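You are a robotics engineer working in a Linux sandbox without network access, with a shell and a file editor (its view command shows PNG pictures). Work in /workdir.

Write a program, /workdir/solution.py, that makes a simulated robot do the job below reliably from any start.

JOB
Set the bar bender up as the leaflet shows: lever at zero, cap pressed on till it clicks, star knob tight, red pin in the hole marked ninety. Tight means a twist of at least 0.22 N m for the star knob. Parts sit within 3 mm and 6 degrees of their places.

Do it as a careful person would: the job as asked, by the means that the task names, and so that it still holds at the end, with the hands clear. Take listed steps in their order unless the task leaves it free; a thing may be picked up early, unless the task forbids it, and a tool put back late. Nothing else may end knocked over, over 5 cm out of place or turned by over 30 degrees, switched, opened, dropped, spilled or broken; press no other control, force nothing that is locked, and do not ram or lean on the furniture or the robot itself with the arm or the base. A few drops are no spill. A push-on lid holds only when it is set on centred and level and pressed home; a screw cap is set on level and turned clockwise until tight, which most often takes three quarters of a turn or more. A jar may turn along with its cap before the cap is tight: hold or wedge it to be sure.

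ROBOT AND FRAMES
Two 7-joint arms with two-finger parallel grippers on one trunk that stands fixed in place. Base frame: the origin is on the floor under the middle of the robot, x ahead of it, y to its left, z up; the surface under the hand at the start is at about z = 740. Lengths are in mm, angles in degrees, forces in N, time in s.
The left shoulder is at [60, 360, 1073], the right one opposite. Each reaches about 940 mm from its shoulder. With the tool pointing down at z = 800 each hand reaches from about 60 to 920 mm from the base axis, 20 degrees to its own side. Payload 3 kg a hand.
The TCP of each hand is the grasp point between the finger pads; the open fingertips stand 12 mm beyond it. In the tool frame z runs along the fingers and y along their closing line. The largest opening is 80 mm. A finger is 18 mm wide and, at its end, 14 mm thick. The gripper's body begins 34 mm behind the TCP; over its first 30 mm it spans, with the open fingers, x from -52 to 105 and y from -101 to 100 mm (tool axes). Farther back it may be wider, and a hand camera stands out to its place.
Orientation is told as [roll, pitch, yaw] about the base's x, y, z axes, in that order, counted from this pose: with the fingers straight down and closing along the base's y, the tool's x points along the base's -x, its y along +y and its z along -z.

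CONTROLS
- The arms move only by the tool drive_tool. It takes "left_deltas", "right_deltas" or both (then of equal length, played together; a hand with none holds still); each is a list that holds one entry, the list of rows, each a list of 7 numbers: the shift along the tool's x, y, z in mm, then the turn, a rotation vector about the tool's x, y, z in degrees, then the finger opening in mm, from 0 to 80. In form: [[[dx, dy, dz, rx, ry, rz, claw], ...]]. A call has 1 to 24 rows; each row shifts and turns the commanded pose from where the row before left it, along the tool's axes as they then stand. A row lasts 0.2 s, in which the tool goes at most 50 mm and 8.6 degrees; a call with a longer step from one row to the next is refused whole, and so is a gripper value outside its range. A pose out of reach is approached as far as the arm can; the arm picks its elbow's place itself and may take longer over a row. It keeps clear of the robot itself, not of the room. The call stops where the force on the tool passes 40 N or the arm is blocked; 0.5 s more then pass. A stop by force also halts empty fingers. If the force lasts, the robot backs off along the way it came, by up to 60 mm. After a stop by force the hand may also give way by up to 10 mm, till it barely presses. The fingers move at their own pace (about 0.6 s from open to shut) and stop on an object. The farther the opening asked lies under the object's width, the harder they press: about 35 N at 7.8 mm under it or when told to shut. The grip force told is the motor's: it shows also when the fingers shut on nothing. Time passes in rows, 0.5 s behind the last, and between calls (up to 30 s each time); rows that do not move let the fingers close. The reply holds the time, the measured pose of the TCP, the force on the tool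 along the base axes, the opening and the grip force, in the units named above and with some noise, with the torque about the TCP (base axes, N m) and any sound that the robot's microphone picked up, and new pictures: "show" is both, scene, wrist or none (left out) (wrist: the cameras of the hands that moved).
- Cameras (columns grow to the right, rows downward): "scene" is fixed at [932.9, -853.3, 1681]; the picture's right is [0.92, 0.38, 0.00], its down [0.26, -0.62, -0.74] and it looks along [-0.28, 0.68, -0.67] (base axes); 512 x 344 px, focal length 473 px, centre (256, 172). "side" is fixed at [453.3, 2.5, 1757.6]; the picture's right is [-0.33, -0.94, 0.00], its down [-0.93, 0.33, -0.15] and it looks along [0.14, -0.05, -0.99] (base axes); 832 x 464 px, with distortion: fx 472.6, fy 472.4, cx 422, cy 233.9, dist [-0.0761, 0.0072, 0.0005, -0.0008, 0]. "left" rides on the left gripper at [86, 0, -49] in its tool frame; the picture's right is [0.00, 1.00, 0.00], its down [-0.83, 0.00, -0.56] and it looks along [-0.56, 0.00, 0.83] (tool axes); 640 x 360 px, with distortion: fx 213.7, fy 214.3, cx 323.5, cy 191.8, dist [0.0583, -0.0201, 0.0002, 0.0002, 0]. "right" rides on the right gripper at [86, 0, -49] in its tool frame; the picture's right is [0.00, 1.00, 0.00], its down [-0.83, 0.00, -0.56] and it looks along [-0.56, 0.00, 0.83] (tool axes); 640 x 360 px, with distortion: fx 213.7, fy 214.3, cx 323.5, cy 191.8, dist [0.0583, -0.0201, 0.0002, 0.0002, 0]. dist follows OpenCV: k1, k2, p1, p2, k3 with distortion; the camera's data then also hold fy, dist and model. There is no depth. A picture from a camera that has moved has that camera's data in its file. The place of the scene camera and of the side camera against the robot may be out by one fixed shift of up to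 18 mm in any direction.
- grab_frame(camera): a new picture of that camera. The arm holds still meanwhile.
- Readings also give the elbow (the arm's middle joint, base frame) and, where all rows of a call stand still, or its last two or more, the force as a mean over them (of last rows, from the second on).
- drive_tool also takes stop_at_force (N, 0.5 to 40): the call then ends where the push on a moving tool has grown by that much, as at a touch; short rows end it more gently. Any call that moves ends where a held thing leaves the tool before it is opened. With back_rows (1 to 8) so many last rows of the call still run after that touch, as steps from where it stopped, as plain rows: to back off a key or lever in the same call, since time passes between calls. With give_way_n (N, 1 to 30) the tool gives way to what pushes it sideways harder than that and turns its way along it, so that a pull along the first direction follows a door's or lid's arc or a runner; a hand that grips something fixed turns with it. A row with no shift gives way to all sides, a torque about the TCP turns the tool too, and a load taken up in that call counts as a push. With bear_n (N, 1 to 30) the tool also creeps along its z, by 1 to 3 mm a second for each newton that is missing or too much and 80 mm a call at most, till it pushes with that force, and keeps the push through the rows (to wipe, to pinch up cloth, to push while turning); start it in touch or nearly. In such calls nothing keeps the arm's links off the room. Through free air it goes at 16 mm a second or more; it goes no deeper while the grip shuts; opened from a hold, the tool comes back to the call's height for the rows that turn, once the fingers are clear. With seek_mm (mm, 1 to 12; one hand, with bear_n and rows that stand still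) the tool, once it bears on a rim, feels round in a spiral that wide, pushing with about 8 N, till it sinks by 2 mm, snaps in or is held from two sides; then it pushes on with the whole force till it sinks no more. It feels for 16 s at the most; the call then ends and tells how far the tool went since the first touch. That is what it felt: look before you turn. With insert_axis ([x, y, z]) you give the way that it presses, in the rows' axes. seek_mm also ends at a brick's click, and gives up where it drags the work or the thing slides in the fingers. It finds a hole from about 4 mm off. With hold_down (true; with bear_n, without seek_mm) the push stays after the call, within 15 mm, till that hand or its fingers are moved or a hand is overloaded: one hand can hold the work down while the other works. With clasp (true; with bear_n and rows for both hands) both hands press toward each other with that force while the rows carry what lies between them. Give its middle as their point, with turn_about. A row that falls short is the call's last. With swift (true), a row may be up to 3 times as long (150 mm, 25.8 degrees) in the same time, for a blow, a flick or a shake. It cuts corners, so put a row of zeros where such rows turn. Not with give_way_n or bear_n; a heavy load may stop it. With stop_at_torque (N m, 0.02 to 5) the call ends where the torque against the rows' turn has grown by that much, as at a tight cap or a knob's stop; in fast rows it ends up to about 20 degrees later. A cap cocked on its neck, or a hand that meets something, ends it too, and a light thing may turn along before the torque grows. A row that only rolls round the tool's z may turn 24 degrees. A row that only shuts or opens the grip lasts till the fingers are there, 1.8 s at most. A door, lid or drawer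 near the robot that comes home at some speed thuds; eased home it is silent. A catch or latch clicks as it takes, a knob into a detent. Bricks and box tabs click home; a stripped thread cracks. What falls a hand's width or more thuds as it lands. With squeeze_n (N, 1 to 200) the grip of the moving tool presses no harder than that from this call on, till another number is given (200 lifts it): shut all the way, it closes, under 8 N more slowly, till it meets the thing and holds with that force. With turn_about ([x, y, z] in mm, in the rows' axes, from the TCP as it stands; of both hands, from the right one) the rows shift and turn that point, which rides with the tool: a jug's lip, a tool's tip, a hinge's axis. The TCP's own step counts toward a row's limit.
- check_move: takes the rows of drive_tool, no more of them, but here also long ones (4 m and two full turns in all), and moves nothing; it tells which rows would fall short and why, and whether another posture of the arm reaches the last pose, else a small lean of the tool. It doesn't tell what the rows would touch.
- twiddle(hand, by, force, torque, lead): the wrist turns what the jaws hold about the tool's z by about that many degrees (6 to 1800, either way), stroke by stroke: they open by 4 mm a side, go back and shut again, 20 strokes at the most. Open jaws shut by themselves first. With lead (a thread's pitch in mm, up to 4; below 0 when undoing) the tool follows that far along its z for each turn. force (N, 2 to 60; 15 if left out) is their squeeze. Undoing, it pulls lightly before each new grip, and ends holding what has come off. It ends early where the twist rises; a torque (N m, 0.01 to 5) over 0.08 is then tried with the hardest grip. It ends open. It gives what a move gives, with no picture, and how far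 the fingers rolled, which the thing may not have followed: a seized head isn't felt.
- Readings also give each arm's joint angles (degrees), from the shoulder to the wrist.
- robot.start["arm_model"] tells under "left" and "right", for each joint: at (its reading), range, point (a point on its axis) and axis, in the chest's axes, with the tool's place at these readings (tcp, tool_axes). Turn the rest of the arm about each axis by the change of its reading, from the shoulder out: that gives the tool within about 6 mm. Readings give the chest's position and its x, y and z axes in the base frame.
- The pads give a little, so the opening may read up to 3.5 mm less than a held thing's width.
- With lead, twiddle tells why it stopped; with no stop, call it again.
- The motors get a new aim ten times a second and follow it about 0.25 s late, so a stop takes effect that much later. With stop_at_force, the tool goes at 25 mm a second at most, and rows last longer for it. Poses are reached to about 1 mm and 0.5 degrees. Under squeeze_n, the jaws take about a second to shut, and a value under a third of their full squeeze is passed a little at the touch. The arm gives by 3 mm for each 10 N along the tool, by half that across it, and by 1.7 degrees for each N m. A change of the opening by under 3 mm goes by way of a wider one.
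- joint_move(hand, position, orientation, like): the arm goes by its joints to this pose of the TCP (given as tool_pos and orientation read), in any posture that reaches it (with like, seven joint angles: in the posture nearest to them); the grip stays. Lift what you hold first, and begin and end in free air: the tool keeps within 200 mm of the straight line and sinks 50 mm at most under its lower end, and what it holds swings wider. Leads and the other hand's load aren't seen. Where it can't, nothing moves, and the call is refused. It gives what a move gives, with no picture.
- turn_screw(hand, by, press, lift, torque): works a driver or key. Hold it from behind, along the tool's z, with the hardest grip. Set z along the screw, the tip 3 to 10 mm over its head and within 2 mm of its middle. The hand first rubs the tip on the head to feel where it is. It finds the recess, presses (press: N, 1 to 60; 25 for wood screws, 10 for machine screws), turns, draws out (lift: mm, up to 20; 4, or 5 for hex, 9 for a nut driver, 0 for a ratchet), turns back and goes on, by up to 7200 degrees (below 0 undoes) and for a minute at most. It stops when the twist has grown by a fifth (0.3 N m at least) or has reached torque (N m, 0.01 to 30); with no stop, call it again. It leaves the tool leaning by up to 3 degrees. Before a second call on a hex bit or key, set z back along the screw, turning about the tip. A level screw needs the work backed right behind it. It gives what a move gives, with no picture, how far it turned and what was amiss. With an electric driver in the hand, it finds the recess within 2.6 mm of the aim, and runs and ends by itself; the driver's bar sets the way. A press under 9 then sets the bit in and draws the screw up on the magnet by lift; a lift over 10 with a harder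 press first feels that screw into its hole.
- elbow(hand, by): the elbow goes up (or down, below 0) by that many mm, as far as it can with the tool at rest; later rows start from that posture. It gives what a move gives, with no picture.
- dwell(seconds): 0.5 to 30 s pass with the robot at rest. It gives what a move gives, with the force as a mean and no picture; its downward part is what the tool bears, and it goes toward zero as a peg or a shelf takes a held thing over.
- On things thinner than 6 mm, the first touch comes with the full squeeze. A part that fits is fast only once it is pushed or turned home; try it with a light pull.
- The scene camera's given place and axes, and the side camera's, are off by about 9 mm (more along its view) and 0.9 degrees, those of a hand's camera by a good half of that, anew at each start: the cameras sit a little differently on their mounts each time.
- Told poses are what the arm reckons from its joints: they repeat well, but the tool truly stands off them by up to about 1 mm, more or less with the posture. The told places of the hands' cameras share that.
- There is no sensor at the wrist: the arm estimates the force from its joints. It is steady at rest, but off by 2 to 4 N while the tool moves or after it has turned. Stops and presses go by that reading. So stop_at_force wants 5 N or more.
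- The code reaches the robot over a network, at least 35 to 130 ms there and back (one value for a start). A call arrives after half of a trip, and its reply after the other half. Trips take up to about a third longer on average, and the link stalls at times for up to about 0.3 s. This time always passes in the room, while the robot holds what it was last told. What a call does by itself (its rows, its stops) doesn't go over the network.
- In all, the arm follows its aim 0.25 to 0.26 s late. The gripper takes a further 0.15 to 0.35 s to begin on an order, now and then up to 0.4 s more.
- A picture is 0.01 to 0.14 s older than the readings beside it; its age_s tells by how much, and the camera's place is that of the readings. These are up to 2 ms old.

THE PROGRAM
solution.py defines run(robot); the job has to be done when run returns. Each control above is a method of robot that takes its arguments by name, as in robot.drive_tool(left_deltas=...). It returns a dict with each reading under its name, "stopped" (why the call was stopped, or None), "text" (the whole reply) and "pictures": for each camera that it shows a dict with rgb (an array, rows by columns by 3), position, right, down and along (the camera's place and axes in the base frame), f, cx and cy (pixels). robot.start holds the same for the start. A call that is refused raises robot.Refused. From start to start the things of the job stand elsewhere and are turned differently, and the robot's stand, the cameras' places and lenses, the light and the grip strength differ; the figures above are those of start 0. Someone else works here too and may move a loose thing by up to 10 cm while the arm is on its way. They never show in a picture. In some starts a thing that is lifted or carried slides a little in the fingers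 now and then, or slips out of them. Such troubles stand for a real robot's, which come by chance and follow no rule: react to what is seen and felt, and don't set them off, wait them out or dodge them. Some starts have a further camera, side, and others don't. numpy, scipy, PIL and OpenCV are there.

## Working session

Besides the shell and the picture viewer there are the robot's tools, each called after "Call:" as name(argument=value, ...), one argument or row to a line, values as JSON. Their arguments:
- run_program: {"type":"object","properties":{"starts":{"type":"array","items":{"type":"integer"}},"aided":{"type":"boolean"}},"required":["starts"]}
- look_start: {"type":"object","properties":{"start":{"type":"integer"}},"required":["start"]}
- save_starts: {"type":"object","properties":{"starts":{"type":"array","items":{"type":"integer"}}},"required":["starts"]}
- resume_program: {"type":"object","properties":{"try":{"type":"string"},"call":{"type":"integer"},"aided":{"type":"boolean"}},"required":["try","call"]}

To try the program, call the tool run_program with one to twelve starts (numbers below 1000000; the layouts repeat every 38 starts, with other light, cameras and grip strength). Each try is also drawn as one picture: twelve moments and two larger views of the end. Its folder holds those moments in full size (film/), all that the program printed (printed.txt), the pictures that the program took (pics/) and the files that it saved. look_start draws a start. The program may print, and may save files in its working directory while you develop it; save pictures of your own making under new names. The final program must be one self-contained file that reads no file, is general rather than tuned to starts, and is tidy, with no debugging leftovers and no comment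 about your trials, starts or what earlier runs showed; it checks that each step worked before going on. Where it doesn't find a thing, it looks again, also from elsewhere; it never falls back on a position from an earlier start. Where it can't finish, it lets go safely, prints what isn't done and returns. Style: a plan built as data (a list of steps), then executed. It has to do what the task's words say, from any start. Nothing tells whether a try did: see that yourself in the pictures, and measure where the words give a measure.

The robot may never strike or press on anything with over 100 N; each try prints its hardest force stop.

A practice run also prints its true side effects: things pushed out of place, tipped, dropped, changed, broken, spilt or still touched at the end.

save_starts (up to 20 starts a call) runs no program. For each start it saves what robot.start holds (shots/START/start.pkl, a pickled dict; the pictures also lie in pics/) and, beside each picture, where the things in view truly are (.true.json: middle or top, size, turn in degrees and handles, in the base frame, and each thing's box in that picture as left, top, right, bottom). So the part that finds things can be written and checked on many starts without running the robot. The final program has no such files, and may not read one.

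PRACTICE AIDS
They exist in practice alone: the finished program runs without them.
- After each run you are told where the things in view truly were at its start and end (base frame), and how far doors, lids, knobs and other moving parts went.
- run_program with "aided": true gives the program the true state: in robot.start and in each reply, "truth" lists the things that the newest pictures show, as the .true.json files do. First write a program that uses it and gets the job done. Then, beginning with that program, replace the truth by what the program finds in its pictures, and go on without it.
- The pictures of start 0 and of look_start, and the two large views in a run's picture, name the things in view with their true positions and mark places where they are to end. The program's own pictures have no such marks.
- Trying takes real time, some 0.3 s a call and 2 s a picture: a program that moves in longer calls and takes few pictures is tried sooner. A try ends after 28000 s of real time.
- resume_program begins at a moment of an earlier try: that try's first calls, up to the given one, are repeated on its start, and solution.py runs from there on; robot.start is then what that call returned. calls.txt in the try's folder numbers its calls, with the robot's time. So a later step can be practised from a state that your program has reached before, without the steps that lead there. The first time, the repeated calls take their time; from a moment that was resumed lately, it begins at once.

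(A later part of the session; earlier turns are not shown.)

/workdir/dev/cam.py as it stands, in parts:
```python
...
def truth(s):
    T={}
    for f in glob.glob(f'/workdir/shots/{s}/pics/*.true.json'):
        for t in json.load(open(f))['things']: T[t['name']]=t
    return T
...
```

View /workdir/start0/pics/000_scene.png

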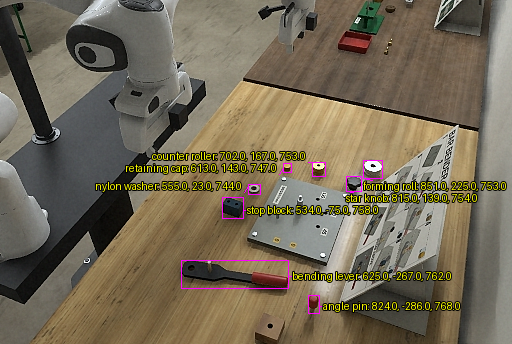

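View /workdir/start0/pics/000_side.png

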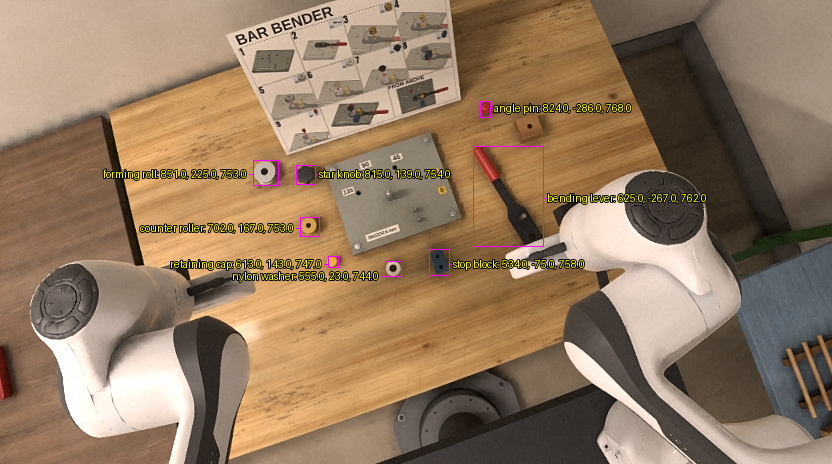

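```bash
cd /workdir && for r in 010 011 012 013 014; do echo "=== $r"; cut -c1-260 runs/${r}_*/printed.txt | head -c 3800; done
```

```text
=== 010
0s c144 v-1 == step 5
0s c144 v-1 plan forming roll left 1.71 <466.6 289.9 760.1 yaw -14.9 lean 0 v> 68 <655.4 30.1 786.1 yaw -80.0 lean -0 v>
222s c148 v0 near forming roll 0.76 <467.3 289.8 740.1 yaw 5.1> [0.64 -0.16 0 0 0 0]
226s c152 v1 near forming roll 0.77 <467.3 289.7 740.1 yaw 5.1> [0.07 -0.08 0 0 0 0]
230s c154 v1 grip 49.80 21.5 [0.08 -0.23 0.04 0.04 -0.22 -0.20]
231s c156 v2   truth held [466.0, 290.0, 753.0] -134.00 tilt 0 err(tool) [1.38 -0.05 0.08]
231s c156 v2 hold 0.82 [0.02 0.15 19.74] [-0.18 -0.02 -0.29 0 0 0] free [-0.04 0 -0.38 0 -0.08 0] 49.80
238s c159 v3   truth held [655.0, 30.0, 836.0] 161.00 tilt 0 err(tool) [0.73 0.10 0.78]
238s c159 v3 hold 0.82 [0.39 0.19 19.60] [0.37 0.04 -0.14 0 0 0] free [0.45 0.04 -0.19 0 -0.02 0] 49.80
240s c160 v3 line [-0.54 -0.26 -0.36 0.12 -0.08 -0.10]
241s c161 v3 line [-0.14 -0.46 0.34 0.12 -0.08 -0.10]
243s c162 v3 line [0.16 0.04 0.04 0.12 -0.08 -0.20]
245s c163 v3 down [0.50 -0.47 0.53 -0.21 0.06 0.30]
246s c165 v4   truth held [655.0, 30.0, 779.0] 161.00 tilt 0 err(tool) [0.46 -0.81 0.52]
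256s c172 v6 seated forming roll 0.45 [0.17 0.14 0.15 0 0 -0.44]
256s c172 v6 == step 6
256s c172 v6 plan nylon washer left 2.21 <594.4 321.4 754.9 yaw -9.0 lean 0 v> 50 <655.4 30.1 806.9 yaw -40.0 lean 0 v>
260s c175 v7 near nylon washer 0.71 <594.2 321.4 740.1 yaw 1.0> [-0.16 0.04 0 0 0 0]
264s c179 v8 near nylon washer 0.45 <594.5 321.5 740.1 yaw 1.0> [0.28 0.06 0 0 0 0]
268s c181 v8 grip 31.20 20.5 [-0.07 -0.03 0.34 -0.08 0.11 0.10]
269s c183 v9   truth held [594.0, 322.0, 744.0] 59.00 tilt 0 err(tool) [0.57 0.43 0.59]
269s c183 v9 hold 0.30 [-1.04 0.19 15.26] [-0.95 0.13 0.12 0 0 0] free [-1.79 0.13 0.65 0 -0.58 0] 31.20
275s c186 v10   truth held [655.0, 31.0, 829.0] 28.00 tilt 0 err(tool) [1.02 0.46 -0.44]
275s c186 v10 hold 0.67 [-1.13 0.12 15.28] [-0.09 -0.07 0.02 0 0 0] free [0.27 -0.05 -0.17 0 0.59 0] 31.20
277s c187 v10 line [0.13 -0.02 0.55 0.27 0.17 -0.30]
278s c188 v10 line [0.53 -0.35 0.06 -0.23 0.19 0.20]
280s c189 v10 line [0.36 1.02 -0.04 0.38 -0.32 0.20]
281s c190 v10 down [0.33 -0.46 -0.25 0.13 0.15 -0.40]
282s c192 v11   truth held [655.0, 31.0, 796.0] 28.00 tilt 0 err(tool) [1.41 0.58 0.35]
289s c199 v13 seated nylon washer 0.74 [-0.01 0.07 -0.12 0 0 0.93]
289s c199 v13 == step 7
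289s c199 v13 plan star knob left 1.30 <699.0 241.0 765.1 yaw -21.0 lean 0 v> 58 <655.4 30.1 826.1 yaw -30.0 lean 0 v>
293s c202 v14 near star knob 0.72 <698.4 240.8 740.1 yaw -171.2> [-0.61 -0.19 0 0 0 -0.16]
297s c206 v15 near star knob 0.69 <698.6 240.7 740.1 yaw -171.0> [0.22 -0.09 0 0 0 0.16]
301s c208 v15 grip 38.40 20.9 [-0.19 0.44 -0.08 0 0 -0.30]
302s c210 v16   truth held [699.0, 241.0, 754.0] -171.00 tilt 0 err(tool) [-0.26 0.40 0.10]
302s c210 v16 hold 0.69 [-1.13 0.12 25.08] [-0.79 0.45 0.16 0 0 0.01] free [-0.83 0.47 0.21 0 0.14 0] 38.40
308s c213 v17   truth held [654.0, 30.0, 853.0] 180.00 tilt 0 err(tool) [0.40 -0.21 -0.66]
308s c213 v17 hold 0.80 [-1.35 0.14 25.22] [-0.22 0.03 0.13 0 0 0.43] free [0.02 0.05 0.04 0 0.47 0] 38.40
309s c214 v17 line [-0.85 0.18 0.21 -0.04 0.14 -0.05]
311s c215 v17 line [0.26 0.30 0.12 0.02 -0.36 -0.05]
312s c216 v17 line [0.05 -0.22 -0.79 -0.04 0.14 -0.05]
313s c217 v17   * drive_tool {'stop_at_force': 8} row 4 (left hand): touch {} [0.9, 1.0, 0.2] [-0.25, 0.14, 0.0] 38.40
313s c217 v17 down [0.25 -0.12 7.31 -0.04 0.14 -0.05]
319s c218 v17   * drive_tool {'bear_n': 10, 'seek_mm': 3} row 3 (left hand): it sank and bears again, or is held from two sides {'the left tool went since the first touch': [0.0, 0.0, 0.0]} [-0.2, 0.7, 0.7] [-0.21, 0.11, -0.09] 38.40
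319s c218 v17 seek [0.40 -0.11 7.32 -0.24 -0.21 -0.15]
320s c220 v18   truth held [655.0, 30.0, 822.0] -180.00 tilt 0 err(tool) [0.58 -0.41 0.41]
384s c221 v18   * twiddle {'hand': 'left'=== 011
0s c199 v-1 == step 7
0s c199 v-1 <655.2 30.1 830.2 yaw 149.8 lean 1 v> [-1.70 48.60 36.60 93.50 -35.50 50.70 -161.10]
449s c200 v-1   * twiddle {'hand': 'left', 'by': 1500, 'force': 20, 'torque': 0.35, 'lead': 1.25}  {'fingers rolled': 930.0, 'strokes': 6} [1.8, -4.9, 2.3] [0.34, 0.17, -0.12] 58.50
clock: 448.6
left_tool_pos: [655.7, 30.1, 826.9]
left_orientation: [0.0, -0.5, 120.0]
left_ft_force: [1.8, -4.9, 2.3]
left_mean force: [1.99, -4.69, 1.95]
left_torque: [0.34, 0.17, -0.12]
left_gripper_width: 58.5
left_gripper_force: 0.1
left_joint angles: [-5.6, 51.5, 41.8, 93.0, -41.4, 52.6, -188.0]
left_elbow: [349.0, 333.0, 1221.9]
right_tool_pos: [388.4, -530.8, 1069.9]
right_orientation: [0.1, 0.0, -0.1]
right_ft_force: [0.4, 0.2, -1.9]
right_mean force: [0.28, 0.26, -2.08]
right_torque: [-0.1, -0.01, -0.19]
right_gripper_width: 79.4
right_gripper_force: 0.1
right_joint angles: [-17.6, -32.0, -9.2, 149.7, -5.5, 62.1, -22.7]
right_elbow: [-38.0, -343.2, 1384.1]
chest position: [-0.1, -0.0, 1073.1]
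chest axes: [[1.0, 0.0, 0.0], [0.0, 1.0, 0.0], [0.0, 0.0, 1.0]]
fingers rolled: 930.0
strokes: 6
450s c202 v0 <655.5 30.1 827.2 yaw 120.0 lean 1 v> [('bending lever', [654.0, -77.0, 778.0], -91.0), ('nylon washer', [655.0, 30.0, 796.0], 28.0), ('star knob', [655.0, 30.0, 815.0], -31.0)]
474s c203 v0   * twiddle {'hand': 'left', 'by': 1500, 'force': 20, 'torque': 0.35, 'lead': 1.25} the twist at the wrist rose to the torque asked for {'fingers rolled': 141.0, 'strokes': 3} [1.6, -5.0, 4.3] [0.53, 0.07, -0.27] 58.50
clock: 474.3
left_tool_pos: [655.9, 30.0, 827.2]
left_orientation: [-0.9, -0.8, -171.3]
left_ft_force: [1.6, -5.0, 4.3]
left_mean force: [2.08, -4.99, 4.3]
left_torque: [0.53, 0.07, -0.27]
left_gripper_width: 58.5
left_gripper_force: 0.0
left_joint angles: [2.9, 46.9, 30.9, 93.2, -29.9, 49.7, -125.3]
left_elbow: [336.9, 303.8, 1236.9]
right_tool_pos: [388.3, -530.8, 1069.9]
right_orientation: [0.1, 0.0, -0.1]
right_ft_force: [-0.7, 0.6, -0.4]
right_mean force: [-0.7, 0.59, -0.57]
right_torque: [0.0, -0.17, -0.13]
right_gripper_width: 79.4
right_gripper_force: 0.1
right_joint angles: [-17.6, -32.0, -9.2, 149.7, -5.5, 62.1, -22.7]
right_elbow: [-38.0, -343.2, 1384.1]
chest position: [-0.1, -0.0, 1073.1]
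chest axes: [[1.0, 0.0, 0.0], [0.0, 1.0, 0.0], [0.0, 0.0, 1.0]]
fingers rolled: 141.0
strokes: 3
stopped: the twist at the wrist rose to the torque asked for
475s c205 v1 <655.7 30.0 827.4 yaw -171.3 lean 1 v> [('bending lever', [654.0, -77.0, 778.0], -91.0), ('nylon washer', [655.0, 30.0, 796.0], 28.0), ('star knob', [655.0, 30.0, 815.0], 158.0)]
real 105 cpu 1
=== 012
0s c199 v-1 == step 7
479s c202 v-1 free <655.1 30.6 826.7 yaw -154.0 lean -0 v> [0.46 0.33 -0.23]
480s c203 v-1 free <655.0 29.8 826.2 yaw -160.1 lean 0 v> [0.55 -0.07 -0.08]
481s c204 v-1 free <655.2 30.3 826.2 yaw -166.1 lean 0 v> [0.56 0.14 -0.15]
482s c205 v-1 free <655.1 29.8 826.3 yaw -172.1 lean 0 v> [0.60 0.31 -0.20]
484s c207 v-1 shut <655.0 30.3 826.3 yaw -172.1 lean 0 v> [0.62 0.15 -0.04] 38.40 [(778.0, -91.0), (815.0, 158.0)]
485s c208 v-1 turn -172.30 -0.06 38.40 
486s c209 v-1 turn -173.30 0.18 38.40 
487s c211 v-1 turn -174.20 0.22 38.40 [(779.0, -91.0), (815.0, 157.0)]
488s c212 v-1 turn -175.10 0.27 38.40 
489s c213 v-1 turn -176.10 0.27 38.40 
490s c215 v-1 turn -177.30 0.20 38.40 [(779.0, -91.0), (815.0, 157.0)]
492s c216 v-1 turn 178.70 0.33 38.80 
492s c217 v-1 turn 174.90 0.25 38.40 
494s c219 v-1 turn 170.60 0.14 38.40 [(779.0, -91.0), (815.0, 156.0)]
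495s c220 v-1 turn 166.70 0.12 38.40 
496s c221 v-1 turn 162.80 0.28 38.40 
497s c223 v-1 turn 158.90 0.26 38.40 [(779.0, -91.0), (815.0, 156.0)]
498s c224 v-1 turn 154.80 0.25 38.40 
499s c225 v-1 turn 150.70 0.22 38.40 
500s c227 v-1 turn 146.70 0.18 38.40 [(779.0, -91.0), (815.0, 155.0)]
501s c228 v-1 turn 142.80 0.11 38.40 
502s c229 v-1 turn 138.80 0.29 38.40 
504s c231 v-1 turn 135.00 0.27 38.40 [(779.0, -91.0), (815.0, 154.0)]
505s c232 v-1 turn 130.80 0.12 38.40 
506s c233 v-1 turn 126.80 0.19 38.40 
507s c235 v-1 turn 122.90 0.24 38.40 [(779.0, -91.0), (815.0, 154.0)]
508s c236 v-1 turn 118.80 0.25 38.40 
real 63 cpu 1
=== 013
0s c199 v-1 == step 7
456s c204 v-1 shut <655.4 30.0 825.8 yaw -19.4 lean 0 v> [-0.19 -0.07 -0.03] 38.40 [(815.0, -31.0)]
-40 -0.15 [(815.0, -51.0)]
-60 -0.19 
-80 -0.18 
-100 -0.22 [(815.0, -111.0)]
-104 -0.18 
-108 -0.16 
-111 -0.21 [(815.0, -123.0)]
-115 -0.16 
-120 -0.07 
-124 -0.16 [(815.0, -135.0)]
-128 -0.15 
-132 -0.18 
-136 -0.14 [(815.0, -147.0)]
-140 -0.13 
-143 -0.23 
-148 -0.26 [(815.0, -159.0)]
-151 -0.23 
-156 -0.09 
-159 -0.16 [(815.0, -171.0)]
-164 -0.17 
-167 -0.12 
-171 0.07 [(815.0, 178.0)]
-175 0.07 
-179 0.1 
177 0.11 [(815.0, 166.0)]
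173 0.36 
169 0.26 
165 0.25 [(815.0, 160.0)]
161 0.35 
157 0.23 
153 0.08 [(815.0, 157.0)]
149 0.23 
145 0.2 
141 0.25 [(815.0, 157.0)]
real 85 cpu 1
=== 014
0s c115 v-1 == step 4
188s c120 v0 near retaining cap 0.91 <591.5 192.8 740.1 yaw 1.9> [0.37 0.03 0 0 0 0]
192s c124 v1 near retaining cap 0.88 <591.8 192.3 740.1 yaw 1.9> [0.32 -0.45 0 0 0 0]
195s c126 v1 grip 21.30 21.1 [0.03 -0.35 0.54 0.02 -0.22 0.02]
196s c128 v2   truth held [591.0, 193.0, 748.0] 25.00 tilt 0 err(tool) [1.00 -0.31 -0.52]
196s c128 v2 hold 0.84 [0.52 -0.01 15.83] [0.18 -0.12 -0.21 0 0 0] free [0.54 -0.06 -0.50 0 -0.84 0] 21.30
203s c130 v2 line [-0.08 0.06 0.21 -0.06 -0.08 0.12]
204s c131 v2 line [-0.68 0.06 -0.59 -0.06 -0.08 0.12]
205s c132 v2 line [-0.48 -0.03 0.71 -0.07 -0.08 -0.38]
205s c133 v2 over [0.20 -0.10 0.20] 21.30 [-0.48 -0.03 11.71] [([654.0, -18.0, 779.0], [766.0, 792.0]), ([654.0, -16.0, 811.0], [803.0, 819.0])]
208s c135 v2 7 [1.30 -1.00 -0.80] 21.30 [-0.08 -0.14 6.91] [([654.0, -18.0, 779.0], [766.0, 792.0]), ([654.0, -17.0, 806.0], [799.0, 814.0])]
210s c137 v2 4 [1.20 -1.40 -0.10] 21.30 [-0.38 -0.54 4.91] [([654.0, -18.0, 779.0], [766.0, 792.0]), ([654.0, -17.0, 804.0], [797.0, 812.0])]
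211s c139 v2 2 [0.60 -0.10 -2.50] 21.30 [-0.38 -0.64 2.61] [([654.0, -18.0, 779.0], [766.0, 792.0]), ([654.0, -17.0, 802.0], [794.0, 810.0])]
213s c141 v2 0.50 [1.90 -0.30 -0.10] 21.30 [-0.18 -0.74 1.61] [([654.0, -18.0, 779.0], [766.0, 792.0]), ([654.0, -17.0, 801.0], [793.0, 808.0])]
214s c143 v2 -1 [1.00 0 2.40] 21.30 [-0.08 -0.74 1.51] [([654.0, -18.0, 779.0], [766.0, 792.0]), ([654.0, -17.0, 801.0], [793.0, 808.0])]
216s c145 v2 -2.50 [1.50 -0.90 4.00] 21.30 [0.04 -0.65 1.50] [([654.0, -18.0, 779.0], [766.0, 792.0]), ([654.0, -17.0, 801.0], [793.0, 808.0])]
217s c147 v2 -4 [0.20 0.20 7.20] 21.30 [0.46 -0.97 1.50] [([654.0, -18.0, 779.0], [766.0, 792.0]), ([655.0, -17.0, 801.0], [793.0, 808.0])]
218s c148 v2   * drive_tool {}  {'heard': 'snap'} [-2.6, 0.2, 8.1] [0.06, 0.07, -0.08] 21.30
218s c149 v2 -5.50 [-2.60 0.20 8.10] 21.30 [0.51 -0.70 0.50] [([654.0, -17.0, 779.0], [766.0, 792.0]), ([654.0, -17.0, 800.0], [792.0, 807.0])]
220s c151 v2 -7 [-2.90 0.90 12.00] 21.30 [0.55 -0.69 0.50] [([654.0, -17.0, 779.0], [766.0, 792.0]), ([654.0, -17.0, 800.0], [792.0, 807.0])]
224s c153 v2 1.50 [0.10 -0.60 -6.00] 21.30 [0.20 -0.18 0.61] [([654.0, -17.0, 779.0], [766.0, 792.0]), ([654.0, -17.0, 800.0], [793.0, 808.0])]
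225s c155 v2 3 [0.10 -1.30 -7.50] 21.30 [-0.39 -0.72 2.11] [([654.0, -17.0, 781.0], [767.0, 794.0]), ([654.0, -17.0, 801.0], [794.0, 809.0])]
227s c156 v2   * drive_tool {}  {'heard': 'pop'} [-1.1, 1.7, -2.0] [-0.1, -0.09, -0.01] 21.30
227s c157 v2 5 [-1.10 1.70 -2.00] 21.30 [-0.30 0.12 6.01] [([654.0, -17.0, 779.0], [766.0, 792.0]), ([654.0, -16.0, 805.0], [797.0, 813.0])]
229s c159 v2 7 [-1.70 1.30 -2.20] 21.30 [0 -0.18 8.11] [([654.0, -17.0, 779.0], [766.0, 792.0]), ([654.0, -16.0, 808.0], [800.0, 815.0])]
232s c161 v2 1 [-0.40 1.80 -0.90] 21.30 [-0.10 0.02 2.21] [([654.0, -17.0, 779.0], [766.0, 792.0]), ([654.0, -16.0, 802.0], [794.0, 809.0])]
233s c163 v2 open [-0.20 1.50 -1.20] 30.00 [-0.10 0.02 2.31] [([654.0, -17.0, 779.0], [766.0, 792.0]), ([654.0, -17.0, 801.0], [793.0, 808.0])]
real 79 cpu 3
```

```bash
cd /workdir && for r in 012 013; do echo "=== $r"; sed -n '/^def _x/,/^PLAN\[/p' runs/${r}_*/solution.py; done; cd dev; python3 -c "
from sol import *
for s in range(20):
    T=truth(s)
    print(s,[ (n,np.round(T[n]['centre'])) for n in ('angle pin','pin block') if n in T])
"
```

```text
=== 012
def _x(self):
    arm=self.arms[0]; arm.claw=58.5; arm.pause(); arm.aim,arm.claw=arm.pose,arm.opening
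    def kn():
        self.link.call('grab_frame',camera='left'); return [(t['centre'][2],t['yaw']) for t in _S['truth'] if t['name'] in ('star knob','bending lever')]
    arm.move(tool_pose((655.4,30.1,826.5),-172+24),pace=3)
    for k in range(4):
        arm.drive([arm.aim@turn(z=3),arm.aim@turn(z=6)]); trace('free',arm.pose,arm.reading('torque'))
    arm.set_claw(0); trace('shut',arm.pose,arm.reading('torque'),arm.opening,kn())
    for k in range(22):
        d=1 if k<6 else 4
        arm.drive([arm.aim@turn(z=d/2),arm.aim@turn(z=d)]); trace('turn',yaw_of(arm.pose@FINGERS_DOWN),arm.reading('torque')[2],arm.opening,kn() if k%3==2 else '')
    arm.set_claw(58)
PLAN[7:]=[(_x,)]
=== 013
def _x(self):
    arm=self.arms[0]; arm.claw=58.5; arm.pause(); arm.aim,arm.claw=arm.pose,arm.opening
    def kn():
        self.link.call('grab_frame',camera='left'); return [(t['centre'][2],t['yaw']) for t in _S['truth'] if t['name'] in ('star knob',)]
    arm.drive([arm.aim@turn(z=-20*k) for k in range(1,12)])
    arm.move(tool_pose((655.4,30.1,826.5),yaw_of(arm.pose@FINGERS_DOWN)),pace=3)
    arm.set_claw(0); trace('shut',arm.pose,arm.reading('torque'),arm.opening,kn())
    for k in range(34):
        d=20 if k<4 else 4
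        arm.drive([arm.aim@turn(z=d/2),arm.aim@turn(z=d)]); print(round(yaw_of(arm.pose@FINGERS_DOWN)),arm.reading('torque')[2],kn() if k%3==0 else '')
    arm.set_claw(58)
PLAN[7:]=[(_x,)]
0 [('angle pin', array([ 824., -286.,  768.]))]
1 [('angle pin', array([ 914., -173.,  768.])), ('pin block', array([ 705., -270.,  755.]))]
2 [('angle pin', array([ 844., -328.,  768.])), ('pin block', array([ 755., -420.,  755.]))]
3 [('angle pin', array([ 828., -263.,  768.])), ('pin block', array([ 705., -320.,  755.]))]
4 [('angle pin', array([ 865., -311.,  768.])), ('pin block', array([ 755., -320.,  755.]))]
5 [('angle pin', array([ 760., -414.,  768.])), ('pin block', array([ 805., -320.,  755.]))]
6 [('angle pin', array([ 831., -311.,  768.])), ('pin block', array([ 705., -270.,  755.]))]
7 [('angle pin', array([ 660., -243.,  768.])), ('pin block', array([ 805., -320.,  755.]))]
8 [('angle pin', array([ 731., -475.,  768.])), ('pin block', array([ 705., -370.,  755.]))]
9 [('angle pin', array([ 687., -305.,  768.])), ('pin block', array([ 755., -320.,  755.]))]
10 [('angle pin', array([ 767., -345.,  768.])), ('pin block', array([ 705., -370.,  755.]))]
11 [('angle pin', array([ 863., -168.,  768.])), ('pin block', array([ 805., -220.,  755.]))]
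12 [('angle pin', array([ 643., -274.,  768.])), ('pin block', array([ 705., -220.,  755.]))]
13 [('angle pin', array([ 730., -362.,  768.])), ('pin block', array([ 805., -320.,  755.]))]
14 [('angle pin', array([ 790., -365.,  768.])), ('pin block', array([ 755., -420.,  755.]))]
15 [('angle pin', array([ 826., -278.,  768.])), ('pin block', array([ 794., -285.,  755.]))]
16 [('angle pin', array([ 642., -553.,  768.])), ('pin block', array([ 705., -420.,  755.]))]
17 [('angle pin', array([ 790., -271.,  768.])), ('pin block', array([ 705., -270.,  755.]))]
18 [('angle pin', array([ 836., -216.,  768.])), ('pin block', array([ 755., -270.,  755.]))]
19 [('angle pin', array([ 840., -328.,  768.])), ('pin block', array([ 705., -370.,  755.]))]
```

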